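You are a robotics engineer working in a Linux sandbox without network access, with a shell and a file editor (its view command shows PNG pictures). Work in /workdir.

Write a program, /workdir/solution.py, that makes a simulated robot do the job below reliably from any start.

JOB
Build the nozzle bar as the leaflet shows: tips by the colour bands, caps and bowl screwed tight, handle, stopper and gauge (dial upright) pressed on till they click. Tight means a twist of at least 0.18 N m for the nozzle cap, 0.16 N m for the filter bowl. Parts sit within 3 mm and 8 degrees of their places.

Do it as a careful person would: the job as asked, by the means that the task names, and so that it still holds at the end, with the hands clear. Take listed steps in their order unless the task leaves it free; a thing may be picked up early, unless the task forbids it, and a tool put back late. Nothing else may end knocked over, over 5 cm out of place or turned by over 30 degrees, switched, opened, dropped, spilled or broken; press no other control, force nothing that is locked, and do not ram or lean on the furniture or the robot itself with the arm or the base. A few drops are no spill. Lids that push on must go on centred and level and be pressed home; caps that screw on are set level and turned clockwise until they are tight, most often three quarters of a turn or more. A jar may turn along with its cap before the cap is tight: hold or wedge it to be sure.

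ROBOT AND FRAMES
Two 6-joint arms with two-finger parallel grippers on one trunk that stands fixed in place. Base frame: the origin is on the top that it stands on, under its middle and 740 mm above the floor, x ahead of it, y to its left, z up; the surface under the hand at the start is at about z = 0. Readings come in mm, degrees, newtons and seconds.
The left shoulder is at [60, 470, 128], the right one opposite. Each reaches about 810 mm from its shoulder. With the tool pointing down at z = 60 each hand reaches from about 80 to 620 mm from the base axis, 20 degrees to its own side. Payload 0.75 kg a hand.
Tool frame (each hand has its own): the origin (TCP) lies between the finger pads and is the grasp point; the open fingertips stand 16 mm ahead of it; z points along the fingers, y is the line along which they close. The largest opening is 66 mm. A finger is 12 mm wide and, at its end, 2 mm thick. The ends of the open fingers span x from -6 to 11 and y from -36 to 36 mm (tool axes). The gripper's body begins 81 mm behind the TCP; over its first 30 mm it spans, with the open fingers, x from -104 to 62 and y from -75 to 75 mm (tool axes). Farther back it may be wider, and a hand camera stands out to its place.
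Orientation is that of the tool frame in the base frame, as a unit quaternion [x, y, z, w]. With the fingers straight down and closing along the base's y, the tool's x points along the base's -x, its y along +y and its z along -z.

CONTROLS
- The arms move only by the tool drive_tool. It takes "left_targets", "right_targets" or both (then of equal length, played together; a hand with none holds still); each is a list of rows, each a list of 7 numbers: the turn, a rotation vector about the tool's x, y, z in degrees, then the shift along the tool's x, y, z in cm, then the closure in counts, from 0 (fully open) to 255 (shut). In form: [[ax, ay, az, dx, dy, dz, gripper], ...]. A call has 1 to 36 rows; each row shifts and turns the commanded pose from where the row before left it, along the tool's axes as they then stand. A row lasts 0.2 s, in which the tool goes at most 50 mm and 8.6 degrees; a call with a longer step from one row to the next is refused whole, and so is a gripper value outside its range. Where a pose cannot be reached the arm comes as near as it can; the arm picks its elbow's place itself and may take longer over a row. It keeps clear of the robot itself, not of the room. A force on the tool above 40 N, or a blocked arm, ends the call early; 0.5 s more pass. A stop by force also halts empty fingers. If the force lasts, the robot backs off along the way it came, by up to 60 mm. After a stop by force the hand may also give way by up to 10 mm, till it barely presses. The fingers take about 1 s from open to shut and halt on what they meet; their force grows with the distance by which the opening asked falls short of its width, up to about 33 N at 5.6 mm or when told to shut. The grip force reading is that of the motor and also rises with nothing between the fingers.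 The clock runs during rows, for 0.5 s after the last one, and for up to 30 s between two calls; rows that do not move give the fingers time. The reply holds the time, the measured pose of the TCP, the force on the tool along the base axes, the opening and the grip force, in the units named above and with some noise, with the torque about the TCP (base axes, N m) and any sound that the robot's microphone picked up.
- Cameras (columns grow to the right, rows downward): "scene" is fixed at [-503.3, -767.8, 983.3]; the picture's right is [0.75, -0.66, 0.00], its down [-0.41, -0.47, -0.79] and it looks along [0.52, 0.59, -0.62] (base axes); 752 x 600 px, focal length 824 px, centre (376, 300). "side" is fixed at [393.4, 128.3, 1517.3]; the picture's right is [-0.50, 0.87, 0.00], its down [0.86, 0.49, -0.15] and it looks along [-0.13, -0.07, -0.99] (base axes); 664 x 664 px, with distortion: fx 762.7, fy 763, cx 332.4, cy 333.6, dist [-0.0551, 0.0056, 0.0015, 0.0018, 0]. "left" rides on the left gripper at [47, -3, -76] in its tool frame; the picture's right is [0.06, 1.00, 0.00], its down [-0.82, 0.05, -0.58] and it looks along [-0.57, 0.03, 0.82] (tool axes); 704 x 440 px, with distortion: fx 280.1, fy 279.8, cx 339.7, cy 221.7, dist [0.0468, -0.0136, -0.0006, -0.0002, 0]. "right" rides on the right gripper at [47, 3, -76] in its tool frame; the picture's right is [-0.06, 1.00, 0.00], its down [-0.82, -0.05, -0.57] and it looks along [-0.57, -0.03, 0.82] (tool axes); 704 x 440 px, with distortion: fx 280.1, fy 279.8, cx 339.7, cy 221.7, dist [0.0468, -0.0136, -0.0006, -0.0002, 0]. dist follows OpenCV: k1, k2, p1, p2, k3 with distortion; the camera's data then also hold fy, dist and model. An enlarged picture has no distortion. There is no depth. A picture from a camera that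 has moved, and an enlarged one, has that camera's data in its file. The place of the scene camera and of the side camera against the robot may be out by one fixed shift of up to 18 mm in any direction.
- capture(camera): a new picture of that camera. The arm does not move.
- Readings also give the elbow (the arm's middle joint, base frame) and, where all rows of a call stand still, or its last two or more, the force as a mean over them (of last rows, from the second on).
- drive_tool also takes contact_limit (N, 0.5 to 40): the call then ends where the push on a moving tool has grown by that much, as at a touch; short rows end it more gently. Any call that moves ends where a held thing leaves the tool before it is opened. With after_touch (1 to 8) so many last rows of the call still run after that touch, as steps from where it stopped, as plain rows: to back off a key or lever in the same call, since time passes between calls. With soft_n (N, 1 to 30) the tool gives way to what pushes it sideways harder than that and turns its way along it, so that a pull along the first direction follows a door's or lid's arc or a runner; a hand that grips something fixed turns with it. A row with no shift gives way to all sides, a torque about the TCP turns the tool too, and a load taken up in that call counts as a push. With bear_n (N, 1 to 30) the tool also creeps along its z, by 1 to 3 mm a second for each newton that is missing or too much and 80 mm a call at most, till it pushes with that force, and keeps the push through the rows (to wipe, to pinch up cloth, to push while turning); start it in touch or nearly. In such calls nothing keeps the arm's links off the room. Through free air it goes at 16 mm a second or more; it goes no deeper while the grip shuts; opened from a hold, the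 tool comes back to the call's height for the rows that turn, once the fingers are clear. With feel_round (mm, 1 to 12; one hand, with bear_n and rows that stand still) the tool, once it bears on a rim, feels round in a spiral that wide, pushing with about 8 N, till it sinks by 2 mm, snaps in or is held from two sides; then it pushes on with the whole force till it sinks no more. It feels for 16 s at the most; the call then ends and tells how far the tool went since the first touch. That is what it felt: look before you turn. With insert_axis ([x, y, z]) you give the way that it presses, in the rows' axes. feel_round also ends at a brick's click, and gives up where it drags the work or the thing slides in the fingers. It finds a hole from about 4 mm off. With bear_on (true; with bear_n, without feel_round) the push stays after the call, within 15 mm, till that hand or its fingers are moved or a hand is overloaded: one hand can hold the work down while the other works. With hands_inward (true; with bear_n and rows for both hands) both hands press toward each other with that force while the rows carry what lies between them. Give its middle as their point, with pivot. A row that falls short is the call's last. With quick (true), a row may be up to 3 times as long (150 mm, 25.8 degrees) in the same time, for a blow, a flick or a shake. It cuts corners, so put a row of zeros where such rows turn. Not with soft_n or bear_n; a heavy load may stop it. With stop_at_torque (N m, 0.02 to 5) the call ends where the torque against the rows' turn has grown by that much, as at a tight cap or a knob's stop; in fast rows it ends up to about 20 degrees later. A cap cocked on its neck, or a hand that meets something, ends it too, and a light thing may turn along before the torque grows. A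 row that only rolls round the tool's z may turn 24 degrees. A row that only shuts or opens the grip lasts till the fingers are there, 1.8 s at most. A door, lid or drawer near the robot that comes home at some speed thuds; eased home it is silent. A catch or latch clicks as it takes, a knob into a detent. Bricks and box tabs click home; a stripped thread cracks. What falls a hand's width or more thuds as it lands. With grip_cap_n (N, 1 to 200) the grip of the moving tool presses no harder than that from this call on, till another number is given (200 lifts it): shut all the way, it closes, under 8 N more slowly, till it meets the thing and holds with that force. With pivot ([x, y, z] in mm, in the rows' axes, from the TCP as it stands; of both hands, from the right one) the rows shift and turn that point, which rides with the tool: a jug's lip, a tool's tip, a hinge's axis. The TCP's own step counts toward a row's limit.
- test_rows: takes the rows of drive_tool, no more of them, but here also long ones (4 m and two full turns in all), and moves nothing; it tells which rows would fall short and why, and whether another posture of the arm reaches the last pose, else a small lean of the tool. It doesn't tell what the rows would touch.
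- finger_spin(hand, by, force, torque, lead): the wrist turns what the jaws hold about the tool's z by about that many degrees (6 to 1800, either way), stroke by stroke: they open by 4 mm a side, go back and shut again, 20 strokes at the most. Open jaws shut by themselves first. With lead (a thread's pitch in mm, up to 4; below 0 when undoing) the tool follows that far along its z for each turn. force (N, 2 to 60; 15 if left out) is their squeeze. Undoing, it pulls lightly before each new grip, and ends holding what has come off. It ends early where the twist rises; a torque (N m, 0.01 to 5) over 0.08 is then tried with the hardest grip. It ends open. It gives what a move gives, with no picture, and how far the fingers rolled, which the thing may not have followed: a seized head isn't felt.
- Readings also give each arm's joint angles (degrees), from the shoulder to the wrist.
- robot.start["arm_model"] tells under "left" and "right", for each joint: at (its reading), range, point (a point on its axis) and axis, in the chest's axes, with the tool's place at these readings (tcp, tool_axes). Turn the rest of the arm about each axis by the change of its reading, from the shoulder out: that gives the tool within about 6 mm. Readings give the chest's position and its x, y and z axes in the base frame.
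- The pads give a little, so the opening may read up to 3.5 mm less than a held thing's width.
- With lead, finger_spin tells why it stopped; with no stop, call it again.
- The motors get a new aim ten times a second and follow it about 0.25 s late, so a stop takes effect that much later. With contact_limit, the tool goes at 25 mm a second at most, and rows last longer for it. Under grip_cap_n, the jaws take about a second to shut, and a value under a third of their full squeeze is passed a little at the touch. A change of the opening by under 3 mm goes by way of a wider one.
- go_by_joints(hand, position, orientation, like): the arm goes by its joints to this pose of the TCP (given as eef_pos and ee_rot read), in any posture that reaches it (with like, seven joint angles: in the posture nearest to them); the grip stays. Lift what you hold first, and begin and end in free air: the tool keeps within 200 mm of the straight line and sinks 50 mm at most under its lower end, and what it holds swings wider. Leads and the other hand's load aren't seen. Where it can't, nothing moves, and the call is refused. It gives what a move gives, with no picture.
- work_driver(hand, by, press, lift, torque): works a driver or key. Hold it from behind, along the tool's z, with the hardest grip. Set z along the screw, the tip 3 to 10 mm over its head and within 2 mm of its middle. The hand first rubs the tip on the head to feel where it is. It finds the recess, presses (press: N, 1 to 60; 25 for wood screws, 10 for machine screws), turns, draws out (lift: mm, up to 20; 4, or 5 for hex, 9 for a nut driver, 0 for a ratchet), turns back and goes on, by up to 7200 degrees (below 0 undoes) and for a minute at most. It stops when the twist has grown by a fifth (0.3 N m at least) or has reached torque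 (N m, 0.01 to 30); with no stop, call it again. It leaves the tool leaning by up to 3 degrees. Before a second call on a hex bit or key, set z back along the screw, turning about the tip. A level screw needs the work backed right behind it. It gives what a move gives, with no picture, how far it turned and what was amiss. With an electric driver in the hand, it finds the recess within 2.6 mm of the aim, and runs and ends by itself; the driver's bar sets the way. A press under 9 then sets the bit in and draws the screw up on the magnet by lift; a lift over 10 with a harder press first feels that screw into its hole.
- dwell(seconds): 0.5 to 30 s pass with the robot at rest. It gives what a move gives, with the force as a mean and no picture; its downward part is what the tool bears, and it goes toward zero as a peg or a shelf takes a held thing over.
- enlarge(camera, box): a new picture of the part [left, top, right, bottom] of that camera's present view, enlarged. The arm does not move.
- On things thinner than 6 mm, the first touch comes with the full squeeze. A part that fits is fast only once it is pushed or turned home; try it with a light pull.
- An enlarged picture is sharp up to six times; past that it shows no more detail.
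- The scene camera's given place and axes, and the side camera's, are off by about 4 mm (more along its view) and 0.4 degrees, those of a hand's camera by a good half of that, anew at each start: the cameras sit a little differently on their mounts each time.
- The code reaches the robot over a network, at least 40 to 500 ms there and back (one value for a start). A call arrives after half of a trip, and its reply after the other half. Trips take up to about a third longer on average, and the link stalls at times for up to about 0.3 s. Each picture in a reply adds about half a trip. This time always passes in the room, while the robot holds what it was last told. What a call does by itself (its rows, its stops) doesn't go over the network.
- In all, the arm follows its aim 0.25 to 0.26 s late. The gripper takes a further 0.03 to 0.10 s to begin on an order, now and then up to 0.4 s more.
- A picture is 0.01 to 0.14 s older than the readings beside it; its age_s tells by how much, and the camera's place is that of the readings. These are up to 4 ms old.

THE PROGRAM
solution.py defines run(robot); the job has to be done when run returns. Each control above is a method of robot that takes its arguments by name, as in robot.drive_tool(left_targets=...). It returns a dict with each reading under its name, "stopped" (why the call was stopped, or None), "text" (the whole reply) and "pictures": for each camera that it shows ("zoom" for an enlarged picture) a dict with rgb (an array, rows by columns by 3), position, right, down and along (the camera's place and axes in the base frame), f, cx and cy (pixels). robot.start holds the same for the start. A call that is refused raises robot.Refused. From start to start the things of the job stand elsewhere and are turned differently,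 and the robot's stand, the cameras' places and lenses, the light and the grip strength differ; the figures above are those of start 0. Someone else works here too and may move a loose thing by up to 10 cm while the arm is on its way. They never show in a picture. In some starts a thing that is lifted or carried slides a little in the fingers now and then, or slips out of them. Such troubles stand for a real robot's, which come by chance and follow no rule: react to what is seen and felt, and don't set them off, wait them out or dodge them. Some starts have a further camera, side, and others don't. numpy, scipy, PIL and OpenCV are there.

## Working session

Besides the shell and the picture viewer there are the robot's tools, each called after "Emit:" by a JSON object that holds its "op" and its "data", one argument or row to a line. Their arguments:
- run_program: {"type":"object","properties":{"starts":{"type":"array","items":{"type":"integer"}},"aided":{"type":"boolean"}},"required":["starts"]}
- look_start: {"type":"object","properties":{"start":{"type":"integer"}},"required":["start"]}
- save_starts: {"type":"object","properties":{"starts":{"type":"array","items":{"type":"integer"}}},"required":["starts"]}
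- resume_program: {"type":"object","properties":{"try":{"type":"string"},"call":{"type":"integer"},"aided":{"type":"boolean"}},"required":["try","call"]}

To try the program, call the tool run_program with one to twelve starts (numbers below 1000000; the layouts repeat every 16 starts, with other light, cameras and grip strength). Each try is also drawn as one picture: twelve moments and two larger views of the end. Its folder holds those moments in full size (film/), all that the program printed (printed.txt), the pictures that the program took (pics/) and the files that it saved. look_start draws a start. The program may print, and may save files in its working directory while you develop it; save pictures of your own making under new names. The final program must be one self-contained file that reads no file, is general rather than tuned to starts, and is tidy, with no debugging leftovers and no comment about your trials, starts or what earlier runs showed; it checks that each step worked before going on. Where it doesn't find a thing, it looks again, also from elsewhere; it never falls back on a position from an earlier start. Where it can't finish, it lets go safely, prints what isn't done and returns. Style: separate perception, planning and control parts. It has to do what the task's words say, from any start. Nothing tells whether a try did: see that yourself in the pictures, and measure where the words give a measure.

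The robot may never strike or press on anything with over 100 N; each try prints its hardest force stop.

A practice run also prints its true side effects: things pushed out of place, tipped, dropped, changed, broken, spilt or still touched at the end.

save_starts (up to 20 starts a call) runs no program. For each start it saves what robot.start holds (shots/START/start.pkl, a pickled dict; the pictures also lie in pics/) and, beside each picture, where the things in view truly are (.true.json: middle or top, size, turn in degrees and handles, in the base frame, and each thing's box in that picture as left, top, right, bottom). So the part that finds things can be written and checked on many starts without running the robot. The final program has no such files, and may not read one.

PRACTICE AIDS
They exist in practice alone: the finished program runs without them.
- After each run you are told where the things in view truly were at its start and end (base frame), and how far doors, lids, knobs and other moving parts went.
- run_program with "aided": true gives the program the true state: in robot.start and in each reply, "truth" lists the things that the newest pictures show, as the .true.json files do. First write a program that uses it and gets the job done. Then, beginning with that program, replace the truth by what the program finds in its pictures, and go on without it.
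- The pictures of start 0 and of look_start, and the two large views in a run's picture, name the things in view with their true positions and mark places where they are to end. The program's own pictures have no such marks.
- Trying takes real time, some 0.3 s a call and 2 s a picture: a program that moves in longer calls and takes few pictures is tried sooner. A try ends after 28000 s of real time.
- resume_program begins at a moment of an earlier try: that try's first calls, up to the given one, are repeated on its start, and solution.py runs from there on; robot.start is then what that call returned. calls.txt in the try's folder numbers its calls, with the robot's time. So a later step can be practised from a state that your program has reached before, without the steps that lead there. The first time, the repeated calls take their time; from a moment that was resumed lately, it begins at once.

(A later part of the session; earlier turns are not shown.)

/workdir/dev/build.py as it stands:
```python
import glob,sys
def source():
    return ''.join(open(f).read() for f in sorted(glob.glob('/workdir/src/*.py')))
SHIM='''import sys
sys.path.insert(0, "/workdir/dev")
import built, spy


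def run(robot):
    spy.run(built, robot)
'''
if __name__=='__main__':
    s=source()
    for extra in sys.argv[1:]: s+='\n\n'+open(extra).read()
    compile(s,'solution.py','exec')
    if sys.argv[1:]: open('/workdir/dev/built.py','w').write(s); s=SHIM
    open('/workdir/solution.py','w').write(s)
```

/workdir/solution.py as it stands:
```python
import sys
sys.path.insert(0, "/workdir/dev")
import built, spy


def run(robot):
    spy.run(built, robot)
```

```bash
cd /workdir; cat src/00_head* src/10_geometry* src/20_solids* src/30_models*
```

```text
"""Builds the nozzle bar with two arms, guided by fixed cameras and hand cameras.

Parts of this file: geometry, models of the things, perception, planning, control, the job.
Lengths are in mm, angles in radians unless a name says otherwise; poses are 4 x 4 matrices.
"""
import contextlib
import copy
import functools
import itertools
import re
from dataclasses import dataclass, replace

import cv2
import numpy as np
from scipy.optimize import linear_sum_assignment
from scipy.spatial import ConvexHull
from scipy.spatial.distance import cdist
from scipy.spatial.transform import Rotation


# ======================================================================================
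# Geometry
# ======================================================================================

DEG = np.pi / 180
EX, EY, EZ = np.eye(3)


def unit(v):
    return v / np.maximum(np.linalg.norm(v, axis=-1, keepdims=True), 1e-12)


def wrap(angle, period=2 * np.pi):
    return (angle + period / 2) % period - period / 2


def angle_between(a, b):
    return np.arctan2(np.linalg.norm(np.cross(a, b)), a @ b)


def heading(v):
    return np.arctan2(v[1], v[0])


def rot(vector):
    return cv2.Rodrigues(np.asarray(vector, float))[0]


def rotvec(R):
    return Rotation.from_matrix(R).as_rotvec()


def swing(a, b):
    """The least rotation that takes direction a to direction b."""
    return rot(unit(np.cross(a, b)) * angle_between(a, b))


def frame(t=(0, 0, 0), R=None):
    T = np.eye(4)
    T[:3, 3] = t
    if R is not None:
        T[:3, :3] = R
    return T


def inverse(T):
    return frame(-T[:3, :3].T @ T[:3, 3], T[:3, :3].T)


def carry(T, points):
    return np.asarray(points, float) @ T[:3, :3].T + T[:3, 3]


def nudge(d):
    """The pose of a small change: a shift, then a rotation vector."""
    return frame(d[:3], rot(d[3:]))


def change(A, B):
    """The small change, in A's axes, that takes pose A to pose B."""
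    D = inverse(A) @ B
    return np.r_[D[:3, 3], rotvec(D[:3, :3])]


def blend(A, B, share):
    return A @ nudge(change(A, B) * share)


def lifted(T, height):
    return frame((0, 0, height)) @ T


def backed(T, distance):
    return T @ frame((0, 0, -distance))


def tilt(T):
    return angle_between(T[:3, 2], EZ)


def upright(T):
    return frame(T[:3, 3], swing(T[:3, 2], EZ) @ T[:3, :3])


def adjoint(T):
    """Takes a small change in a child's axes to its parent's; T is the child's pose."""
    R, (x, y, z) = T[:3, :3], T[:3, 3]
    lever = np.array([[0, -z, y], [z, 0, -x], [-y, x, 0]])
    return np.block([[R, lever @ R], [np.zeros((3, 3)), R]])


def spread(shift, turn_deg):
    """A covariance of small changes, from standard deviations."""
    return np.diag(np.r_[np.broadcast_to(shift, 3), np.broadcast_to(turn_deg, 3) * DEG] ** 2)


def spread_at(T, axes, shift, turn_deg):
    """The covariance of changes to pose T, from standard deviations in other axes."""
    lever = adjoint(inverse(T) @ axes)
    return lever @ spread(shift, turn_deg) @ lever.T


# ======================================================================================
# Solids and their paints
# ======================================================================================

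# The colours of a face that looks up and of an upright one, in a picture balanced on the table.
PAINTS = {
    "table": ((135, 180, 140), (135, 180, 140)), "grey": ((154, 162, 161), (112, 124, 115)),
    "steel": ((185, 195, 188), (110, 120, 108)), "hole": ((50, 50, 54), (30, 32, 33)),
    "blue": ((48, 100, 180), (12, 72, 138)), "yellow": ((230, 192, 55), (190, 152, 6)),
    "red": ((228, 58, 45), (140, 35, 15)), "green": ((50, 168, 75), (5, 92, 28)),
    "black": ((48, 49, 48), (16, 26, 18)), "dark": ((8, 16, 9), (3, 9, 4)),
    "white": ((250, 252, 242), (185, 195, 175)), "orange": ((250, 130, 45), (190, 100, 15)),
    "brass": ((160, 125, 10), (110, 95, 6)), "mesh": ((110, 130, 112), (68, 95, 70)),
    "glass": ((132, 162, 178), (105, 138, 138)), "finger": ((36, 42, 32), (26, 32, 22)),
    "plug": ((245, 248, 235), (140, 150, 128)), "pocket": ((115, 110, 95), (115, 110, 95)),
    "bore": ((85, 12, 4), (85, 12, 4)), "knob": ((172, 182, 158), (172, 182, 158)),
}
PAINT = {name: number for number, name in enumerate(PAINTS)}
PALETTE = np.array(list(PAINTS.values()), float)
TABLE_COLOUR = PALETTE[PAINT["table"], 0]


class Lathe:
    """A solid of revolution. Its profile runs from the foot's middle, round the outside, to the
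    top's middle, as (radius, height, paint of the face that ends there)."""

    def __init__(self, *profile, at=None):
        self.at = np.eye(4) if at is None else at
        self.r, self.z = np.array([corner[:2] for corner in profile], float).T
        self.paint = np.array([PAINT[corner[2]] for corner in profile[1:]])
        self.slant = unit(np.c_[np.diff(self.z), -np.diff(self.r)])
        self.middle = np.array([0, 0, (self.z.min() + self.z.max()) / 2])
        self.reach = np.hypot(self.r, self.z - self.middle[2]).max()
        self.sides = ConvexHull(np.c_[np.r_[self.r, -self.r], np.r_[self.z, self.z]]).equations
        self.corners = np.array([(r * np.cos(a), r * np.sin(a), z) for r, z in zip(self.r, self.z) if r > 0
                                 for a in np.arange(8) * np.pi / 4])

    def distance(self, points):
        """How far points lie outside the solid's hull."""
        flat = np.c_[np.hypot(points[:, 0], points[:, 1]), points[:, 2]]
        return (flat @ self.sides[:, :2].T + self.sides[:, 2]).max(1)

    def hit(self, eye, rays):
        """Where rays from the eye first meet the solid: distance, normal and paint."""
        r0, z0, dr, dz = self.r[:-1], self.z[:-1], np.diff(self.r), np.diff(self.z)
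        flat = np.abs(dz) < 1e-6
        slope = dr / np.where(flat, 1, dz)
        dx, dy, up = rays[:, :1], rays[:, 1:2], rays[:, 2:]
        at_eye = r0 + slope * (eye[2] - z0)
        a = dx * dx + dy * dy - (slope * up) ** 2
        b = eye[0] * dx + eye[1] * dy - at_eye * slope * up
        with np.errstate(invalid="ignore", divide="ignore"):
            root = np.sqrt(b * b - a * (eye[0] ** 2 + eye[1] ** 2 - at_eye ** 2))
            t = np.where(flat, (z0 - eye[2]) / up, (-b - np.sign(dz) * root) / a)
            radius = np.hypot(eye[0] + t * dx, eye[1] + t * dy)
            share = np.where(flat, (radius - r0) / dr, (eye[2] + t * up - z0) / dz)
            t = np.where((share >= 0) & (share <= 1) & (t > 0), t, np.inf)
        face = t.argmin(1)
        t = t[np.arange(len(t)), face]
        outward = unit(eye[:2] + np.minimum(t, 1e6)[:, None] * rays[:, :2])
        return t, np.c_[outward * self.slant[face, :1], self.slant[face, 1]], self.paint[face]

    def edges(self, eye, spacing):
        """Points and directions along its rims and along its outline as seen from the eye."""
        points, directions = [], []
        for r, z in zip(self.r, self.z):
            if r > 0:
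                angle = np.linspace(0, 2 * np.pi, int(2 * np.pi * r / spacing) + 8, endpoint=False)
                ring = np.c_[np.cos(angle), np.sin(angle), 0 * angle]
                points.append(ring * r + z * EZ)
                directions.append(np.cross(EZ, ring))
        for k, (outward, upward) in enumerate(self.slant):
            if outward > 0.3:
                lean = self.r[k] - upward / outward * (eye[2] - self.z[k])
                half = np.arccos(np.clip(lean / (np.hypot(*eye[:2]) + 1e-9), -1, 1))
                for angle in (heading(eye) - half, heading(eye) + half):
                    side = np.array([np.cos(angle), np.sin(angle), 0])
                    ends = np.outer(self.r[k:k + 2], side) + np.outer(self.z[k:k + 2], EZ)
                    points.append(points_along(*ends, spacing))
                    directions.append(np.tile(unit(ends[1] - ends[0]), (len(points[-1]), 1)))
        return np.vstack(points), np.vstack(directions)


class Block:
    """The convex solid spanned by some corners."""

    def __init__(self, corners, paint):
        self.at = np.eye(4)
        self.corners = np.array(corners, float)
        self.paint = PAINT[paint]
        hull = ConvexHull(self.corners)
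        self.planes = hull.equations[np.unique(hull.equations.round(4), axis=0, return_index=True)[1]]
        self.ridges = [
            (self.corners[np.delete(hull.simplices[a], k)], hull.equations[[a, b]])
            for a, neighbours in enumerate(hull.neighbors) for k, b in enumerate(neighbours)
            if a < b and hull.equations[a, :3] @ hull.equations[b, :3] < 0.9999]
        self.middle = self.corners.mean(0)
        self.reach = np.linalg.norm(self.corners - self.middle, axis=1).max()

    def distance(self, points):
        return (points @ self.planes[:, :3].T + self.planes[:, 3]).max(1)

    def hit(self, eye, rays):
        speed = rays @ self.planes[:, :3].T
        speed[speed == 0] = 1e-12
        t = -(self.planes[:, :3] @ eye + self.planes[:, 3]) / speed
        entry = np.where(speed < 0, t, -np.inf)
        first, last = entry.max(1), np.where(speed > 0, t, np.inf).min(1)
        return (np.where((first <= last) & (first > 0), first, np.inf),
                self.planes[entry.argmax(1), :3], np.full(len(rays), self.paint))

    def edges(self, eye, spacing):
        points, directions = [np.zeros((0, 3))], [np.zeros((0, 3))]
        for ends, planes in self.ridges:
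            facing = (planes[:, :3] @ eye + planes[:, 3] > 0).sum()
            if facing == 1 or facing == 2 and planes[0, :3] @ planes[1, :3] < 0.5:
                points.append(points_along(*ends, spacing))
                directions.append(np.tile(unit(ends[1] - ends[0]), (len(points[-1]), 1)))
        return np.vstack(points), np.vstack(directions)


def points_along(a, b, spacing):
    count = int(np.linalg.norm(b - a) / spacing + 0.5001)
    return a + np.outer((np.arange(count) + 0.5) / max(count, 1), b - a)


def box(xs, ys, zs, paint):
    return Block(list(itertools.product(xs, ys, zs)), paint)


def rounded_beam(half_width, ys, zs, radius, paint):
    """A beam along y whose long edges are rounded."""
    arc = [(np.cos(a), np.sin(a)) for a in np.linspace(0, np.pi / 2, 4)]
    return Block([(side * (half_width - radius + radius * c), y, z + way * radius * (s - 1))
                  for side in (-1, 1) for y in ys for way, z in zip((-1, 1), zs) for c, s in arc], paint)


def placed(solids, T):
    """Solids with their poses, when their model stands at T."""
    return [(solid, T @ solid.at) for solid in solids]


def distance_to(scene, points):
    """How far points lie from the nearest of some placed solids."""
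    return np.min([solid.distance(carry(inverse(T), points)) for solid, T in scene], 0)


def cast(scene, eye, rays):
    """What unit rays from the eye first meet among placed solids: distance, normal, paint and
    the solid's number."""
    distance, normal = np.full(len(rays), 1e6), np.tile(EZ, (len(rays), 1))
    paint, which = np.full(len(rays), PAINT["table"]), np.full(len(rays), -1)
    for number, (solid, T) in enumerate(scene):
        R = T[:3, :3]
        to_middle = R @ solid.middle + T[:3, 3] - eye
        near = np.flatnonzero(to_middle @ to_middle - (rays @ to_middle) ** 2 < solid.reach ** 2)
        if len(near):
            t, n, p = solid.hit((eye - T[:3, 3]) @ R, rays[near] @ R)
            nearer = t < distance[near]
            at = near[nearer]
            distance[at], normal[at], paint[at], which[at] = t[nearer], n[nearer] @ R.T, p[nearer], number
    return distance, normal, paint, which


# ======================================================================================
# Models of the things
# ======================================================================================

# The bar's axes: origin on the table under its middle, y along it to the filter, z up.
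BEAM_HALF, BEAM_YS, BEAM_FOOT, BAR_TOP = 16.1, (-263.4, 277.5), 19.5, 50.0
NECK_YS, NECK_TOP = (105.0, 35.0, -35.0, -105.0), 78.0
FILTER_Y, FILTER_TOP = 245.0, 70.0
STEM_Y, STEM_FOOT, STEM_TOP = 170.0, 64.0, 78.5
GAUGE_Y, STOPPER_Y, PORT_TOP = -175.0, -240.0, 66.7
BRACKET_YS = (-207.4, 205.0)


def bar_solids(bands):
    """The bare bar with these colours of the bands."""
    def post(y, *profile):
        return Lathe(*profile, at=frame((0, y, 0)))

    top = BAR_TOP
    solids = [
        rounded_beam(BEAM_HALF, BEAM_YS, (BEAM_FOOT, top), 4, "grey"),
        post(FILTER_Y, (0, 30), (26, 30, "grey"), (26, 56, "grey"), (19.9, 56, "grey"),
             (19.9, FILTER_TOP - 1.2, "grey"), (19, FILTER_TOP - 0.2, "grey"), (13, FILTER_TOP - 0.2, "grey"),
             (13, 56, "hole"), (0, 56, "hole")),
        post(STEM_Y, (0, top), (13, top, "grey"), (13, STEM_FOOT, "grey"), (4, STEM_FOOT, "grey"),
             (4, STEM_TOP - 1, "steel"), (3, STEM_TOP, "steel"), (0, STEM_TOP, "steel")),
        Lathe((0, 277.5), (7.8, 277.5, "brass"), (7.8, 309, "brass"), (0, 309, "brass"),
              at=frame((0, 0, 35), rot(-EX * np.pi / 2)))]
    for y, (half, *zs) in itertools.product(BRACKET_YS, ((39, 0, 4), (17.5, 4, BEAM_FOOT - 0.1))):
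        solids.append(box((-half, half), (y - 11, y + 11), zs, "grey"))
    for y, colour in zip(NECK_YS, bands):
        solids.append(rounded_beam(BEAM_HALF + 0.05, (y - 14.6, y + 14.6), (BEAM_FOOT - 0.05, top + 0.05), 4, colour))
        solids.append(post(y, (0, top), (10.8, top, "grey"), (10.8, NECK_TOP - 1, "grey"),
                           (10.1, NECK_TOP - 0.3, "grey"), (7.5, NECK_TOP - 0.3, "grey"),
                           (7.5, top + 1, "hole"), (0, top + 1, "hole")))
    for y, radius, bore, colour in ((GAUGE_Y, 9, 4.3, "blue"), (STOPPER_Y, 11, 6.3, "red")):
        solids.append(post(y, (0, top), (radius, top, "grey"), (radius, PORT_TOP - 2.8, "grey"),
                           (radius, PORT_TOP, colour), (bore, PORT_TOP, colour), (bore, top + 1, "hole"),
                           (0, top + 1, "hole")))
    return solids


# The rack's axes: origin on the table under its middle, y along it as on the bar.
RACK_HALF, RACK_TOP, STOPPER_POCKET_Y = (22.5, 245.5), 18.0, -55.0
POCKETS = {225: 7.4, 185: 7.4, 145: 5.4, 105: 5.4, 65: 5.4, 5: 4.4, -55: 6.4, -95: 5.4, -135: 5.4, -175: 7.4, -215: 7.4}
RACK = [box((-RACK_HALF[0], RACK_HALF[0]), (-RACK_HALF[1], RACK_HALF[1]), (0, RACK_TOP), "white"),
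        *[Lathe((0, 0), (radius, 0, "pocket"), (radius, 0.1, "pocket"), (0, 0.1, "pocket"), at=frame((0, y, RACK_TOP)))
          for y, radius in POCKETS.items()]]

# The leaflet's axes: origin at the middle of its lower edge, y along that, leaning toward x.
LEAFLET_HALF, LEAFLET_LENGTH = 212.0, 305.0
LEAFLET_UP = np.array([np.sin(30 * DEG), 0, np.cos(30 * DEG)])
LEAFLET = [Block([corner + y * EY for corner in (0 * EX, LEAFLET_UP * LEAFLET_LENGTH, 200 * EX)
                  for y in (-LEAFLET_HALF, LEAFLET_HALF)], "white")]


def pillar(radius, height, at):
    return Lathe((0, 0), (radius, 0, "finger"), (radius, height, "finger"), (0, height, "finger"), at=at)


# The robot's trunk and the pedestals of its arms, in its base frame.
ARM_FEET = ((60, 470, 0), (60, -470, 0))
ROBOT = [pillar(48, 30, frame()), pillar(38, 105, frame()),
         pillar(26, 700, frame((0, 0, 90), rot(-EY * 19 * DEG))),
         *[pillar(radius, height, frame(foot)) for foot in ARM_FEET for radius, height in ((104, 22), (62, 165))]]


def finger_solids(opening, *sections):
    """Both fingers in the tool's axes; a section is (z, least and most x, least and most y)."""
    return [Block([(x, side * (opening / 2 + y), z) for z, xs, ys in pair for x in xs for y in ys], "finger")
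            for side in (-1, 1) for pair in zip(sections, sections[1:])]


FULL_OPENING = 66.0
FINGER_TIP = (14.2, (-0.55, 9.4), (-0.4, 1.3))
FINGER_OUTLINE = (FINGER_TIP, (-26.8, (-15.8, 11.7), (3.8, 35.6)))
FINGER_BULK = (FINGER_TIP, (-27, (-16, 18), (3.5, 20)), (-64, (-34, 34), (5, 27)))
# The pads reach beyond what shows of the fingers.
PAD_END, PAD_XS = 16.7, (-5.5, 10.0)


@dataclass(eq=False)
class Kind:
    """A kind of part. Its axes: origin at the middle of its foot, z up when it is in place."""
    name: str
    paint: str  # by which it is spotted
    solids: list
    tilts: tuple  # at which it can rest on the table, in degrees about its y
    width: float  # between the fingers
    pinch: float  # the height on its axis at which it is gripped
    pad: tuple  # where that point lies in the tool's axes
    turns: int = 0  # how many ways round are right for it; 0 for any
    pocket: float = 6.0  # the height of its foot when it stands in the rack
    slack: float = 0.25  # how far its true outline may be from the model's
    deepest: float = -np.inf  # the height on its axis above which the fingers clear a flange

    def __post_init__(self):
        self.corners = np.vstack([solid.corners for solid in self.solids])
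        self.height = self.corners[:, 2].max()
        self.middle = self.height / 2 * EZ
        self.reach = np.linalg.norm(self.corners - self.middle, axis=1).max()
        self.flip = frame(2 * self.middle, rot(EY * np.pi))

    def resting(self, tilt_deg, turn):
        """A pose in which it rests on the table with its middle over the origin."""
        R = rot(EZ * turn) @ rot(EY * tilt_deg * DEG)
        return frame((*-(R @ self.middle)[:2], -(self.corners @ R[2]).min()), R)


def nozzle_tip(paint):
    return Kind(f"{paint} tip", paint, [Lathe(
        (0, 0), (5, 0, paint), (5, 6, paint), (9.9, 6, paint), (9.9, 8.8, paint), (6.7, 8.8, paint),
        (6.6, 19.5, paint), (4.15, 25, paint), (1.1, 25, paint), (0, 25, "hole"))],
        tilts=(0, 105, 51), width=13.3, pinch=17.5, pad=(2.5, 0, 12.5), pocket=12, deepest=10.6)


TIPS = {paint: nozzle_tip(paint) for paint in ("blue", "yellow", "red")}
FLANGE_WIDTH, FLANGE_HEIGHT = 19.8, 7.4  # where a tip is gripped if the fingers come from its foot
STRAINER = Kind("strainer", "green", [Lathe(
    (0, 0), (6.2, 0, "mesh"), (6.9, 0.7, "mesh"), (6.9, 24, "mesh"), (9.8, 24, "green"), (9.8, 32, "green"),
    (5.4, 32, "green"), (5.4, 24, "green"), (0, 24, "grey"))],
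    tilts=(0, 84, 180), width=19.6, pinch=28, pad=(2.5, 0, 11.2))
CAP = Kind("nozzle cap", "black", [Lathe(
    (0, 20), (11.3, 20, "dark"), (11.3, 0, "dark"), (15.6, 0, "black"), (15.6, 22.6, "black"),
    (14.2, 24, "black"), (7, 24, "black"), (7, 20, "dark"), (0, 20, "dark"))],
    tilts=(0, 90, 180), width=32, pinch=14, pad=(0.5, 0, 8.2), slack=0.5)
SCREEN = Kind("filter screen", "orange", [Lathe(
    (0, 0), (10.5, 0, "orange"), (12, 1.5, "orange"), (12, 5, "orange"), (12, 53, "mesh"),
    (12, 56.5, "orange"), (10.5, 58, "orange"), (0, 58, "orange"))],
    tilts=(0, 90), width=24, pinch=47, pad=(1.5, 0, 7.2))
BOWL = Kind("filter bowl", "glass", [Lathe((0, 0), (24.6, 0, "glass"), (24.6, 60, "glass"), (0, 60, "glass"))],
            tilts=(0, 90), width=49.3, pinch=45, pad=(0.5, 0, 5.2), slack=0.5)
HANDLE = Kind("valve handle", "red", [
    Lathe((0, 13), (4.3, 13, "bore"), (4.3, 0, "bore"), (11, 0, "red"), (11, 16, "red"), (0, 16, "red")),
    *[rounded_beam(5.3, ys, (0.3, 15.9), 1.5, "red") for ys in ((-27.5, -8), (8, 27.5))]],
    tilts=(0, 90, 180), width=22, pinch=9, pad=(2, 0, 9.7), turns=2)
GAUGE = Kind("pressure gauge", "black", [Lathe(
    (0, 0), (3.3, 0, "brass"), (4, 0.7, "brass"), (4, 12, "brass"), (7, 12, "brass"), (7, 22, "brass"),
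    (22, 22, "black"), (22, 40, "black"), (19.6, 40, "black"), (0, 40, "white"))],
    tilts=(0, 50, 90, 180), width=44, pinch=31, pad=(1.5, 0, 7.2), turns=1)
STOPPER = Kind("stopper", "white", [Lathe(
    (0, 0), (5, 0, "plug"), (6, 1, "plug"), (6, 12, "plug"), (9.5, 12, "plug"), (9.5, 26.3, "knob"),
    (7.9, 28, "knob"), (0, 28, "plug"))],
    tilts=(0, 90, 180), width=19, pinch=22, pad=(2, 0, 9.2))
STOPPER_POCKET = frame((0, STOPPER_POCKET_Y, STOPPER.pocket))
KINDS = [STRAINER, *TIPS.values(), CAP, SCREEN, BOWL, HANDLE, GAUGE, STOPPER]
HANDLE_SPAN = 55.0


@dataclass(eq=False)
class Part:
    kind: Kind
    pose: np.ndarray
    seen_from: float = np.inf  # the distance of the nearest camera that has seen it there
    dial_read: bool = False

    @property
    def turn_known(self):
        return self.kind is not GAUGE or self.dial_read

    @property
    def middle(self):
        return carry(self.pose, self.kind.middle)

    @property
    def solids(self):
        return placed(self.kind.solids, self.pose)
```

```bash
cd /workdir/dev; python3 build.py x_log.py; cat resume.txt; cat x_log.py; cat spy.py; cd ..; cat src/40_fit* src/50_survey*
```

```text
/workdir/runs/028_start61/ck0216.pkl
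import pickle, sys, time, json, io, os, inspect as _inspect
np.set_printoptions(precision=1, suppress=True, linewidth=190)
DEV = type('D', (), dict(spy=None, base=0, n=0, depth=0, job=None, images=True))
def log(*a): print('[%d %.0f]' % (DEV.base + DEV.spy.calls, DEV.spy.clock) + ' ' * DEV.depth, *a) if DEV.spy else print(*a)
def show(T): return '%s t%.1f y%.1f' % (T[:3, 3], tilt(T) / DEG, heading(T[:3, 0]) / DEG)
def overlay(view, res, scale=1, im=None):
    if im is None:
        im = np.clip(view.rgb, 0, 255).astype(np.uint8); im = cv2.resize(im, None, fx=scale, fy=scale, interpolation=cv2.INTER_CUBIC)
    line = res.outline
    if line:
        px = view.pixels(carry(res.pose, line.points)); s = line.support(line.gaps(res.pose), 1.3)
        for p, w in zip(px, s): cv2.circle(im, tuple((((p + .5) * scale - .5) * 16).astype(int)), 12, (255, 0, 255) if w < .3 else (0, 255, 255), -1, cv2.LINE_AA, 4)
    return im
def _shared():
    d = {'K' + k.name: k for k in KINDS}
    for n, s in (('RACK', RACK), ('ROBOT', ROBOT), ('LEAF', LEAFLET), *[('S' + k.name, k.solids) for k in KINDS]):
        d.update({n + str(i): x for i, x in enumerate(s)})
    return d
class _P(pickle.Pickler):
    def persistent_id(s, o):
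        if isinstance(o, (Kind, Lathe, Block)): return s.ids.get(id(o))
        if type(o).__name__ == 'Spy' or type(o).__name__ == 'FakeRobot': return 'robot'
        if isinstance(o, np.ndarray) and o.ndim == 3 and o.size > 200000:
            k = 1 if o.dtype == np.uint8 else 1.2
            return ('im', k, cv2.imencode('.png', np.clip(o / k + (k > 1) * .5, 0, 255).astype(np.uint8))[1].tobytes())
        if isinstance(o, type) and o.__name__ in globals() and globals()[o.__name__] is o and o.__module__ == __name__: return 'class:' + o.__name__
class _U(pickle.Unpickler):
    def persistent_load(s, p):
        if isinstance(p, tuple):
            im = cv2.imdecode(np.frombuffer(p[2], np.uint8), -1); return im if p[1] == 1 else im.astype(np.float32) * np.float32(p[1])
        if p == 'robot': return DEV.spy
        if p.startswith('class:'): return globals()[p[6:]]
        return _shared().get(p) or box((0, 1), (0, 1), (-9, -8), 'grey')
def dump(o, path):
    with open(path, 'wb') as f: p = _P(f); p.ids = {id(v): k for k, v in _shared().items()}; p.dump(o)
def load(path):
    with open(path, 'rb') as f: return _U(f).load()
def _tag(): return '%04d' % (DEV.base + DEV.spy.calls)
def _brief(x):
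    if isinstance(x, Part): return '%s@%s' % (x.kind.name, show(x.pose))
    if isinstance(x, Step): return x.name
    if isinstance(x, Arm): return x.hand
    if isinstance(x, Grasp): return 'G(%s lean%.0f w%.0f o%.0f c%.1f)' % (x.arm.hand, lean(x.hold) / DEG, x.width, x.opening, x.cost)
    if isinstance(x, Shove): return 'S(%s o%.0f %s %s c%.1f)' % (x.arm.hand + ' pinch' * x.pinches, x.opening, show(x.start), x.stroke, x.cost)
    if isinstance(x, Placing): return 'P(%s %s c%.1f)' % (x.in_socket, show(x.pose), x.cost)
    if isinstance(x, np.ndarray) and x.shape == (4, 4): return show(x)
    if isinstance(x, (tuple, list)) and len(x) < 5: return '(' + ', '.join(map(_brief, x)) + ')'
    if isinstance(x, (float, np.floating)): return '%.2f' % x
    if isinstance(x, (np.ndarray, int, str, bool, np.bool_)) or x is None: return str(x)
    return type(x).__name__
def traced(cls, *names, after=None):
    for name in names:
        if not hasattr(cls, name): continue
        def wrap_(f=getattr(cls, name), name=name):
            def g(s, *a, **k):
                if not after: log(name, *map(_brief, a))
                DEV.depth += 1; c = time.process_time()
                try: r = f(s, *a, **k)
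                finally: DEV.depth -= 1
                c = time.process_time() - c
                if after: log(name, *after(s, a, r), '(%.1fs)' % c if c > 1 else '')
                elif r is not None: log(' =>', name, _brief(r))
                return r
            return g
        setattr(cls, name, wrap_())
_fit = fit
def fit(view, solids, guess, covariance, others=(), **k):
    r = _fit(view, solids, guess, covariance, others, **k)
    names = [f.f_code.co_name for f in _frames()]
    names = [n for n in names if n not in ('<genexpr>', '<listcomp>', 'g', 'refit', 'fit_bar', '<lambda>', 'fit_from')]
    if DEV.spy and names[0] != 'recognise' and names[1] != 'follow_rack':
        DEV.n += 1; name = '%s_%03d_%s' % (_tag(), DEV.n % 1000, names[0])
        log('fit', name[5:], 'score %.2f n %d' % (r.score, r.count), 'chg', change(guess, r.pose) / np.r_[1, 1, 1, DEG, DEG, DEG])
        im = overlay(view, r); cv2.putText(im, '%s %.2f' % (name, r.score), (4, 16), 0, .5, (255, 0, 0), 1, cv2.LINE_AA)
        cv2.imwrite('o%s.jpg' % name, im[:, :, ::-1], [1, 85])
        dump((view, solids, guess, covariance, list(others), k), 'f%s.pkl' % name)
    return r
def _frames():
    f = sys._getframe(2)
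    while f: yield f; f = f.f_back
def draw_parts(view, parts):
    im = np.clip(view.rgb, 0, 255).astype(np.uint8)
    for p in parts:
        if view.holds(view.pixels(p.middle)) and view.local(p.middle)[2] > 20:
            px = view.pixels(carry(p.pose, p.kind.corners)); cv2.polylines(im, [(cv2.convexHull(px.astype(np.float32)) * 16).astype(np.int32)], True, (255, 0, 255), 1, cv2.LINE_AA, 4)
            cv2.putText(im, '%s %.0f' % (p.kind.name.replace('nozzle ', '').replace('filter ', '')[:8], tilt(p.pose) / DEG), tuple(int(v) for v in px.max(0)), 0, .35, (0, 0, 0), 1, cv2.LINE_AA)
    return im
_take = World.take_stock
def take_stock(s, view, *a):
    if not DEV.spy: return _take(s, view, *a)
    DEV.n += 1; name = '%s_%03d_stock' % (_tag(), DEV.n % 1000); dump((s, view), 'f%s.pkl' % name); old = list(s.loose); c = time.process_time()
    _take(s, view, *a)
    new = [p for p in s.loose if p not in old]; lost = [p for p in old if p not in s.loose and not any(np.linalg.norm(p.middle - q.middle) < 12 and q.kind is p.kind for q in new)]
    fresh = [q for q in new if not any(np.linalg.norm(p.middle - q.middle) < 12 and q.kind is p.kind for p in old)]
    log('stock', name[5:8], '%.1fs' % (time.process_time() - c), len(s.loose), 'new', [_brief(p) for p in fresh], 'lost', [_brief(p) for p in lost])
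    im = draw_parts(view, s.loose); cv2.putText(im, name, (4, 16), 0, .5, (255, 0, 0), 1, cv2.LINE_AA); cv2.imwrite('o%s.jpg' % name, im[:, :, ::-1], [1, 85])
World.take_stock = take_stock
_examine = Crew.examine
_close_up = Arm.close_up
def close_up(s, *a, **k):
    DEV.view = _close_up(s, *a, **k); return DEV.view
Arm.close_up = close_up
def examine(s, arm, part, *a):
    r = _examine(s, arm, part, *a)
    DEV.n += 1; name = '%s_%03d_examine' % (_tag(), DEV.n % 1000); dump((s.world, DEV.view, part, r), 'f%s.pkl' % name)
    im = draw_parts(DEV.view, [r] if r else []); cv2.putText(im, name, (4, 16), 0, .5, (255, 0, 0), 1, cv2.LINE_AA); cv2.imwrite('o%s.jpg' % name, im[:, :, ::-1], [1, 85])
    log('examine', name[5:8], _brief(r), 'moved', r and r.middle - part.middle, r and r.dial_read or '')
    return r
Crew.examine = examine
def _state(s, a, r): return 'F', s.read('contact_force'), 'z %.1f open %.1f' % (s.tool[2, 3], s.opening), 'LATCHED'*s.latched, s.reply.get('stopped') or '', '' if r is None else _brief(r)
traced(Crew, 'survey', 'first_sight', 'look_at', 'move')
traced(Fitter, 'approach', 'close_in', 'pick', 'set_down', 'insert', 'press', 'inspect', 'screw', 'press_home', 'release', 'shove')
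traced(Planner, 'choose_grasp', 'choose_placing', 'shove', after=lambda s, a, r: [_brief(r)])
traced(Arm, 'grip', 'shift', 'feel_in', 'spin', after=_state)
traced(Arm, 'settle', after=lambda s, a, r: ['miss', s.miss(a[0], a[1] if len(a) > 1 else (0, 0, 0)), 'F', s.read('contact_force')])
traced(Arm, 'calibrate', after=lambda s, a, r: [s.hand, 'base', show(s.base), 'off', s.offsets / DEG])
traced(Arm, 'find_mount', after=lambda s, a, r: [s.hand, s.mount[:3, 3]])
traced(Job, 'recover')
_advance = Job.advance
def advance(s, step):
    dump(s, 'ck%s.pkl' % _tag()); log('==== ADVANCE', step.name, 'try', step.tries)
    if DEV.stop and DEV.stop(s, step): raise SystemExit
    _advance(s, step)
DEV.stop = None
Job.advance = advance
_run = run
def run(robot):
    DEV.spy = robot
    try:
        if robot.start.get('time_s', 0) > 0.5:
            path = open('/workdir/dev/resume.txt').read().strip(); DEV.base = int(path[-8:-4]); job = load(path)
            for arm in job.crew.arms: arm.note(robot.start)
            job.crew.planner.__dict__.setdefault('brush', 0)
            job.work()
            print('undone', [s.name for s in job.steps if not s.done])
        else: _run(robot)
    except SystemExit: pass
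    lines = [l.strip() for l in open('log.txt') if not l.startswith(('[', ' '))]
    return ' | '.join(lines)[-900:]
traced(Fitter, 'revisit')
traced(Fitter, 'reach_down', after=lambda s, a, r: [r, 'miss', a[0].miss(a[1], a[2]), 'F', a[0].read('contact_force')])
traced(Fitter, 'see_load', after=lambda s, a, r: ['hold', show(s.grasp.hold)])
traced(Turner, 'undo')
def _turned(s, a, r): return 'wound %.0f' % (s.wound / DEG), 'twist %.2f' % s.arm.twist, 'F', s.arm.read('contact_force'), s.arm.tool[:3, 3], 'open %.1f' % s.arm.opening, (s.arm.reply['stopped'] or '')[:40]
_turn = Turner.turn
def turn(s, angle, **k):
    _turn(s, angle, **k)
    if abs(angle) > 5 * DEG: log('turn %.0f' % (angle / DEG), *_turned(s, 0, 0))
    else: DEV.tw.append(round(float(s.arm.twist), 2))
Turner.turn = turn; DEV.tw = []
def _tw(s, a, r):
    tw, DEV.tw = DEV.tw, []; return r, 'drag %.2f' % np.median(s.drags), tw, *_turned(s, a, r)
traced(Turner, 'tighten', after=_tw)
import time,sys,os,collections,traceback
class Spy:
    def __init__(s,robot): s.__dict__.update(robot=robot,start=robot.start,Refused=robot.Refused,calls=0,spent=collections.defaultdict(lambda:[0,0.,0.]),clock=robot.start.get('time_s',0))
    def __getattr__(s,name):
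        if name.startswith('__'): raise AttributeError(name)
        def call(**kw):
            t=time.time(); s.calls+=1; r=getattr(s.robot,name)(**kw); e=s.spent[name]; e[0]+=1; e[1]+=time.time()-t
            if 'time_s' in r: e[2]+=r['time_s']-s.clock; s.clock=r['time_s']
            for l in r.get('text','').splitlines():
                if l.strip() and 'of its own' not in l and not l.startswith(('left_','right_','time_s','chest','taken','2.03 times','left joints allow','right joints allow')): print('[%d %.0f] SAID %s: %s'%(s.calls+getattr(s,'base',0) if 'base' in s.__dict__ else s.calls,s.clock,name,l[:160]))
            return r
        return call
def run(mod,robot):
    out=sys.stdout; sys.stdout=open('log.txt','w',buffering=1); s=Spy(robot); t=time.time(); c=time.process_time(); tail=''
    try: tail=mod.run(s) or ''
    except Exception: tail=traceback.format_exc(limit=-3); traceback.print_exc(file=sys.stdout)
    sys.stdout=out
    print(time.strftime('%H:%M:%S',time.gmtime(t)),'real %.0f cpu %.0f'%(time.time()-t,time.process_time()-c),{k:'%d %.0fs sim %.0f'%tuple(v) for k,v in s.spent.items()},tail)
# ======================================================================================
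# Perception: pictures, and fitting a model's edges to them
# ======================================================================================

def tone(rgb):
    """Logarithmic lightness and two colour shares; shade changes mainly the first."""
    red, green, blue = rgb[..., 0], rgb[..., 1], rgb[..., 2]
    top = np.maximum(np.maximum(red, green), np.maximum(blue, 0))
    light = np.log(0.5 * top + np.maximum(red + green + blue, 0) / 6 + 15)
    return np.stack([light, (red - green) / (top + 35), (blue - green) / (top + 35)], -1)


def likeness(seen, expected, light=0.45):
    """From 0 to 1: how well seen tones agree with expected ones."""
    off = seen - expected
    width = 0.07 + 0.13 * np.hypot(expected[..., 1], expected[..., 2]) + 0.08 * (expected[..., 0] < 4.3)
    miss = (off[..., 0] / light) ** 2 + (off[..., 1] ** 2 + off[..., 2] ** 2) / width ** 2
    return 1 / (1 + (miss / 4) ** 2)


def paint_map(tones, *paints):
    """How much each pixel looks like one of these paints, lit from above or from the side."""
    return np.max([likeness(tones, tone(colour).astype(np.float32))
                   for paint in paints for colour in PALETTE[PAINT[paint]]], axis=0)


def table_colour(rgb, guess=None):
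    """The table's colour in a picture: the commonest one that is near the guess."""
    pixels = cv2.resize(rgb, None, fx=0.2, fy=0.2, interpolation=cv2.INTER_AREA).reshape(-1, 3)
    tones = tone(pixels.astype(float))
    colour = TABLE_COLOUR if guess is None else guess
    for width in (0.15, 0.08, 0.05) if guess is None else (0.05,):
        alike = (np.linalg.norm(tones[:, 1:] - tone(colour)[1:], axis=1) < width) & (tones[:, 0] > 4.4)
        if alike.mean() > 0.03:
            lit = tones[:, 0] >= np.quantile(tones[alike, 0], 0.3)
            colour = np.median(pixels[alike & lit], axis=0)
    return colour


class View:
    """A picture without distortion, balanced on the table's colour, with the camera's pose in the
    world and the solids that ride in front of its lens."""

    def __init__(self, picture, table=None):
        rgb = picture["rgb"]
        self.size = np.array(rgb.shape[1::-1])
        self.focal = np.array([picture["f"], picture.get("fy", picture["f"])], float)
        self.centre = np.array([picture["cx"], picture["cy"]], float) - 0.5
        self.table = table_colour(rgb, table)
        if np.any(picture.get("dist", 0)):
            K = np.array([[self.focal[0], 0, self.centre[0]], [0, self.focal[1], self.centre[1]], [0, 0, 1]])
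            zoom = 1 + max(picture["dist"][0], 0)
            self.focal *= zoom
            maps = cv2.initUndistortRectifyMap(K, np.array(picture["dist"], float), None, K * (zoom, zoom, 1),
                                               rgb.shape[1::-1], cv2.CV_32FC1)
            rgb = cv2.remap(rgb, *maps, cv2.INTER_CUBIC, borderMode=cv2.BORDER_REPLICATE)
        gain = (TABLE_COLOUR / self.table).astype(np.float32)
        self.rgb = cv2.GaussianBlur(rgb * gain, (0, 0), 0.6)
        axes = np.array([picture["right"], picture["down"], picture["along"]], float).T
        self.camera = frame(picture["position"], Rotation.from_matrix(axes).as_matrix())
        self.riders = []

    @property
    def eye(self):
        return self.camera[:3, 3]

    def local(self, points):
        return (np.asarray(points, float) - self.eye) @ self.camera[:3, :3]

    def pixels(self, points):
        """Where points of the world appear."""
        local = self.local(points)
        return local[..., :2] / np.maximum(local[..., 2:], 1) * self.focal + self.centre

    def scale(self, points):
        """Pixels for a millimetre at these points."""
        return self.focal[0] / np.maximum(self.local(points)[..., 2], 20)

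    def rays(self, pixels):
        flat = (np.asarray(pixels, float) - self.centre) / self.focal
        return unit(np.concatenate([flat, np.ones_like(flat[..., :1])], -1)) @ self.camera[:3, :3].T

    def ground(self, pixel, height):
        """The point at this height that appears at the pixel."""
        ray = self.rays(pixel)
        return self.eye + ray * (height - self.eye[2]) / min(ray[2], -0.05)

    def cast(self, scene, rays):
        return cast(scene + [(solid, self.camera @ T) for solid, T in self.riders], self.eye, rays)

    def without(self, scene):
        """A copy in which these solids and the riders are painted over with the table's colour."""
        pixels = np.stack(np.meshgrid(*(np.arange(0, size, 4) for size in self.size)), -1)
        covered = np.uint8(self.cast(scene, self.rays(pixels).reshape(-1, 3))[3] >= 0).reshape(pixels.shape[:2])
        covered = cv2.resize(cv2.dilate(covered, np.ones((3, 3))), self.rgb.shape[1::-1])
        view = copy.copy(self)
        view.rgb = np.where(covered[..., None], np.float32(TABLE_COLOUR), self.rgb)
        return view

    def looks_down_on(self, point):
        """Whether a point is seen steeply enough to tell where on the table it lies."""
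        return self.eye[2] - point[2] > 0.38 * np.linalg.norm(point - self.eye) - 35

    def holds(self, pixels, margin=3):
        return ((pixels >= margin) & (pixels <= self.size - 1 - margin)).all(-1)

    def colours(self, pixels):
        """The colours at a grid of pixels."""
        return cv2.remap(self.rgb, pixels.astype(np.float32), None, cv2.INTER_LINEAR,
                         borderMode=cv2.BORDER_REPLICATE)


def expected_tone(paint, normal):
    lit = np.clip(normal[:, 2:], -0.3, 1)
    return tone(PALETTE[paint, 0] * lit + PALETTE[paint, 1] * (1 - lit))


class Outline:
    """The edges of a model that other solids don't hide in a view: points in the model's axes,
    directions across the edges in the picture, and for both sides the tone expected and whether
    it is the model's own. Distances across the edges count in grains: so many pixels as the model
    may be out by."""

    def __init__(self, view, solids, pose, others, density, slack):
        self.view = view
        own = placed(solids, pose)
        scene = own + others
        points, directions = [], []
        for solid, T in own:
            spacing = max(density / view.scale(carry(T, solid.middle)), 0.7)
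            p, d = solid.edges(carry(inverse(T), view.eye), spacing)
            points.append(carry(T, p))
            directions.append(d @ T[:3, :3].T)
        points, directions = np.vstack(points), np.vstack(directions)
        pixels = view.pixels(points)
        across = unit(view.pixels(points + 0.01 * directions) - pixels)[:, ::-1] * (1, -1)
        keep = view.holds(pixels) & (view.local(points)[:, 2] > 20)
        sight = points[keep] - view.eye
        keep[keep] = view.cast(scene, unit(sight))[0] > np.linalg.norm(sight, axis=1) - 1.0
        points, pixels, across = points[keep], pixels[keep], across[keep]

        def beside(offset):
            _, normal, paint, which = view.cast(scene, view.rays(pixels + offset * across))
            return expected_tone(paint, normal), (which >= 0) & (which < len(own))

        tones, is_own = (np.stack(pair, 1) for pair in zip(beside(-1.3), beside(1.3)))
        hair = 0.1 * view.scale(points)[:, None]
        keep = np.linalg.norm(beside(-hair)[0] - beside(hair)[0], axis=1) > 0.1
        keep &= (np.linalg.norm(tones[:, 0] - tones[:, 1], axis=1) > 0.12) & is_own.any(1)
        self.points, self.across = carry(inverse(pose), points[keep]), across[keep]
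        self.tones, self.own = tones[keep], is_own[keep]
        self.grain = max(1.0, slack * np.median(view.scale(points))) if len(points) else 1.0
        self.spots = self.weights = None

    def places(self, pose):
        return (self.view.pixels(carry(pose, self.points)) * self.across).sum(1) / self.grain

    def slopes(self, pose):
        """How each point moves across its edge with a small change of the pose."""
        p = self.view.local(carry(pose, self.points))
        pull = self.across * self.view.focal / p[:, 2:] / self.grain
        force = np.c_[pull, -(pull * p[:, :2]).sum(1) / p[:, 2]] @ self.view.camera[:3, :3].T @ pose[:3, :3]
        return np.c_[force, np.cross(self.points, force)]

    def find_edges(self, pose, reach, shade, choices=5):
        """Notes, for each point, the likeliest edges in the picture within reach; the model's own
        faces may be darker than expected by up to the shade."""
        steps = int(reach * self.grain) + 4
        offsets = np.arange(-steps, steps + 1)
        grid = self.view.pixels(carry(pose, self.points))[:, None] + offsets[:, None] * self.across[:, None]
        along = self.across[:, None, ::-1] * (1, -1)
        strip = sum(self.view.colours(grid + way * along) for way in (-1, 0, 1)) / 3
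        slope = np.linalg.norm(strip[:, 4:-2] - strip[:, 2:-4], axis=2)
        before, at, after = slope[:, :-2], slope[:, 1:-1], slope[:, 2:]
        tones = tone(strip)
        inner, outer = tones[:, 2:-6], tones[:, 6:-2]
        weight = ((at > before) & (at >= after)) * at ** 2 / (at ** 2 + 8 ** 2) * self.view.holds(grid[:, 4:-4])
        expected = []
        for side, seen in enumerate((inner, outer)):
            own, lit = self.own[:, side, None], self.tones[:, side, None]
            expected.append(lit + np.clip(seen - lit, -shade * own[..., None], 0) * EX)
            floor = np.where(own, 0.03, 0.3)
            weight = weight * (floor + (1 - floor) * likeness(seen, expected[-1]))
        scale = (0.6, 1, 1)
        step, due = (inner - outer) * scale, (expected[0] - expected[1]) * scale
        agreement = np.clip((unit(step) * unit(due)).sum(2), 0, 1)
        size = np.linalg.norm(step, axis=2) / np.maximum(np.linalg.norm(due, axis=2), 0.07)
        weight = weight * (0.1 + 0.9 * agreement ** 2) * np.minimum(size / 0.4, 1) ** 2
        best = np.argsort(-weight, axis=1)[:, :choices]
        fine = np.clip((after - before) / (2 * np.maximum(2 * at - before - after, 1e-6)), -0.5, 0.5)
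        self.spots = np.take_along_axis(offsets[4:-4] + fine, best, 1) / self.grain + self.places(pose)[:, None]
        self.weights = np.take_along_axis(weight, best, 1)

    def gaps(self, pose):
        return self.spots - self.places(pose)[:, None]

    def support(self, gaps, width):
        """How well edges in the picture back each point; gaps lead from points to edges."""
        return (self.weights * np.exp(-0.5 * (gaps / width) ** 2)).max(-1)

    def likeliest_change(self, pose, covariance, tries=600):
        """Of many changes drawn from the covariance, the one that the edges back best, and how coarse it is."""
        slopes = self.slopes(pose)
        values, vectors = np.linalg.eigh(covariance)
        root = vectors * np.sqrt(np.maximum(values, 0))
        motion = slopes @ root
        strengths, modes = np.linalg.eigh(motion.T @ motion / len(motion))
        strengths = np.sqrt(np.maximum(strengths, 0))
        width = max(1.5, 0.2 * strengths[-1], 0.5 * strengths[-4])
        draws = np.random.default_rng(0).normal(size=(tries, 6)) * (strengths > 0.7 * width) * 1.2
        draws[0] = 0
        changes = draws @ (root @ modes).T
        gaps = self.gaps(pose).astype(np.float32) - (changes @ slopes.T).astype(np.float32)[..., None]
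        total = self.support(gaps, width).mean(1) - 0.004 * (draws ** 2).sum(1)
        return changes[total.argmax()], width


@dataclass
class Fit:
    """A model's pose in the world, what the picture alone tells about small changes of it, and
    the share of its outline that the picture backs."""
    pose: np.ndarray
    information: np.ndarray
    score: float = 0.0
    outline: Outline = None

    @property
    def covariance(self):
        return np.linalg.inv(self.information + np.linalg.inv(spread(100, 30)))

    @property
    def count(self):
        return len(self.outline.points) if self.outline else 0


def fit(view, solids, guess, covariance, others=(), passes=3, density=5, slack=0.2, shade=0.0):
    """Fits a model's edges to a view; the covariance is that of changes to the guessed pose."""
    prior = np.linalg.inv(covariance)
    pose, width, result = guess, 2.0, Fit(guess, np.zeros((6, 6)))
    for number in range(passes):
        line = Outline(view, solids, pose, list(others), density * (1.6 if number == 0 else 1), slack)
        if len(line.points) < 6:
            break
        if number == 0:
            slopes = line.slopes(pose)
            sway = np.sqrt(np.quantile(((slopes @ covariance) * slopes).sum(1), 0.8))
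            line.find_edges(pose, np.clip(2.5 * sway, 4, 70), shade)
            jump, width = line.likeliest_change(pose, covariance)
            pose = pose @ nudge(jump)
        else:
            line.find_edges(pose, 2.5 * width + 2, shade)
        for sigma in np.geomspace(width, max(0.3 * width, 0.9), 6):
            gaps, slopes = line.gaps(pose), line.slopes(pose) / sigma
            belief = line.weights * np.exp(-0.5 * (gaps / sigma) ** 2)
            belief /= belief.sum(1, keepdims=True) + 0.2
            information = slopes.T @ (slopes * belief.sum(1)[:, None]) / 4
            pull = slopes.T @ (belief * gaps).sum(1) / sigma / 4 - prior @ change(guess, pose)
            pose = pose @ nudge(np.linalg.solve(information + prior, pull))
        width = max(0.5 * width, 1.5)
        result = Fit(pose, information, float(line.support(line.gaps(pose), 1.3).mean()), line)
    return result


# ======================================================================================
# Perception: finding the fixed things
# ======================================================================================

TABLE_XS, TABLE_YS = (-60, 860), (-760, 760)
BAND_COLOURS = tuple(TIPS)


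def best_placement(views, probes, headings, step):
    """The level pose at which a model's probes best match the views; a probe is (points, paints, weight)."""
    margin = 400
    xs, ys = (np.arange(low - margin, high + margin, step) for low, high in (TABLE_XS, TABLE_YS))
    ground = np.stack([*np.meshgrid(xs, ys, indexing="ij"), np.zeros((len(xs), len(ys)))], -1)
    inner, layers = margin // step, []
    for points, paints, weight in probes:
        for height in np.unique(points[:, 2]):
            layer = 0
            for view in views:
                pixels = view.pixels(ground + height * EZ)
                layer = layer + paint_map(tone(view.colours(pixels)), *paints) * view.holds(pixels)
            layers.append((cv2.blur(layer, (2, 2)) * weight / len(points), points[points[:, 2] == height]))
    best = (-np.inf, None)
    for turn in headings:
        total = 0
        for layer, points in layers:
            for dx, dy in np.rint((points @ rot(EZ * turn).T)[:, :2] / step).astype(int) + inner:
                total = total + layer[dx:dx + len(xs) - 2 * inner, dy:dy + len(ys) - 2 * inner]
        i, j = np.unravel_index(total.argmax(), total.shape)
        if total[i, j] > best[0]:
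            best = (total[i, j], frame((xs[i + inner], ys[j + inner], 0), rot(EZ * turn)))
    return best[1]


def grid(xs, ys, zs):
    return np.array(list(itertools.product(xs, ys, zs)), float)


def spot_bar(views):
    between = (-210, -140, -70, 0, 70, 140, 205)
    probes = [(grid((-13, 13), NECK_YS, [BAR_TOP]), BAND_COLOURS, 1.0),
              (grid([0], between, [BAR_TOP]), ["grey"], 1.0),
              (grid([0], between, [BAR_TOP]), BAND_COLOURS, -1.0),
              (grid((-8, 8), [STOPPER_Y], [PORT_TOP]), ["red"], 0.3),
              (grid([0], (285, 298), [40]), ["brass"], 0.3)]
    return best_placement(views, probes, np.arange(-180, 180, 1.5) * DEG, 5)


def spot_rack(views):
    along = np.linspace(-1, 1, 12) * (RACK_HALF[1] - 8)
    probes = [(grid((-13, 13), along, [RACK_TOP]), ["white"], 1.0),
              (grid((-45, 45), along, [RACK_TOP]), ["white"], -1.0),
              (grid([0], np.array([-1, 1]) * (RACK_HALF[1] + 18), [RACK_TOP]), ["white"], -0.2)]
    return best_placement(views, probes, np.arange(-90, 90, 1.5) * DEG, 5)


def spot_leaflet(views):
    def on_sheet(ys, ups):
        return np.round([up * LEAFLET_UP + y * EY for y in ys for up in ups], 1)

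    half, length = LEAFLET_HALF, LEAFLET_LENGTH
    across, upward = np.linspace(15 - half, half - 15, 5), np.linspace(15, length - 15, 4)
    probes = [(on_sheet(across, upward), ["white"], 2.0),
              (on_sheet((-half - 15, half + 15), upward), ["white"], -0.5),
              (on_sheet(across, (-15, length + 15)), ["white"], -0.5)]
    return best_placement(views, probes, np.arange(-60, 61, 3) * DEG, 8)


def fit_about(view, solids, guess, covariance, step, others=()):
    """The fit of a large thing from a guess or, if that is poor, the best one from places round it."""
    fits = []
    for offset in sorted(grid((0, -step, step), (0, -step, step), [0]), key=np.linalg.norm):
        fits.append(fit(view, solids, guess @ frame(offset), covariance, others, passes=4))
        if fits[-1].score > 0.42:
            break
    return max(fits, key=lambda found: found.score * min(found.count, 150))


def fit_level(views, solids, pose, shift, turn_deg, others):
    """Fits a thing that stands level on the table to several views."""
    free = [0, 1, 5]
    for share in (1, 0.3):
        covariance = spread((shift * share, shift * share, 1.5), (0.3, 0.3, turn_deg * share))
        information, pull = np.linalg.inv(covariance), np.zeros(6)
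        for view in views:
            found = fit(view, solids, pose, covariance, others)
            if found.score > 0.3:
                weight = np.linalg.inv(found.covariance + spread(1, 0.2))
                information, pull = information + weight, pull + weight @ change(pose, found.pose)
        x, y, turn = np.linalg.solve(information[np.ix_(free, free)], pull[free])
        pose = pose @ frame((x, y, 0), rot(EZ * turn))
    return pose


def band_colours(views, bar):
    """The colour of the band at each neck, from the points of it that nothing hides."""
    scene, colours = placed(bar_solids(["grey"] * len(NECK_YS)), bar), []
    for y in NECK_YS:
        points = carry(bar, grid((-12, -8, 8, 12), (y - 11, y + 11), [BAR_TOP]))
        votes = np.zeros(len(BAND_COLOURS))
        for view in views:
            pixels, sights = view.pixels(points), points - view.eye
            clear = view.holds(pixels) & (view.cast(scene, unit(sights))[0] > np.linalg.norm(sights, axis=1) - 3)
            tones = tone(view.colours(pixels[None]))[0]
            votes += [paint_map(tones, colour) @ (clear * view.scale(points)) for colour in BAND_COLOURS]
        colours.append(BAND_COLOURS[votes.argmax()])
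    return colours
```

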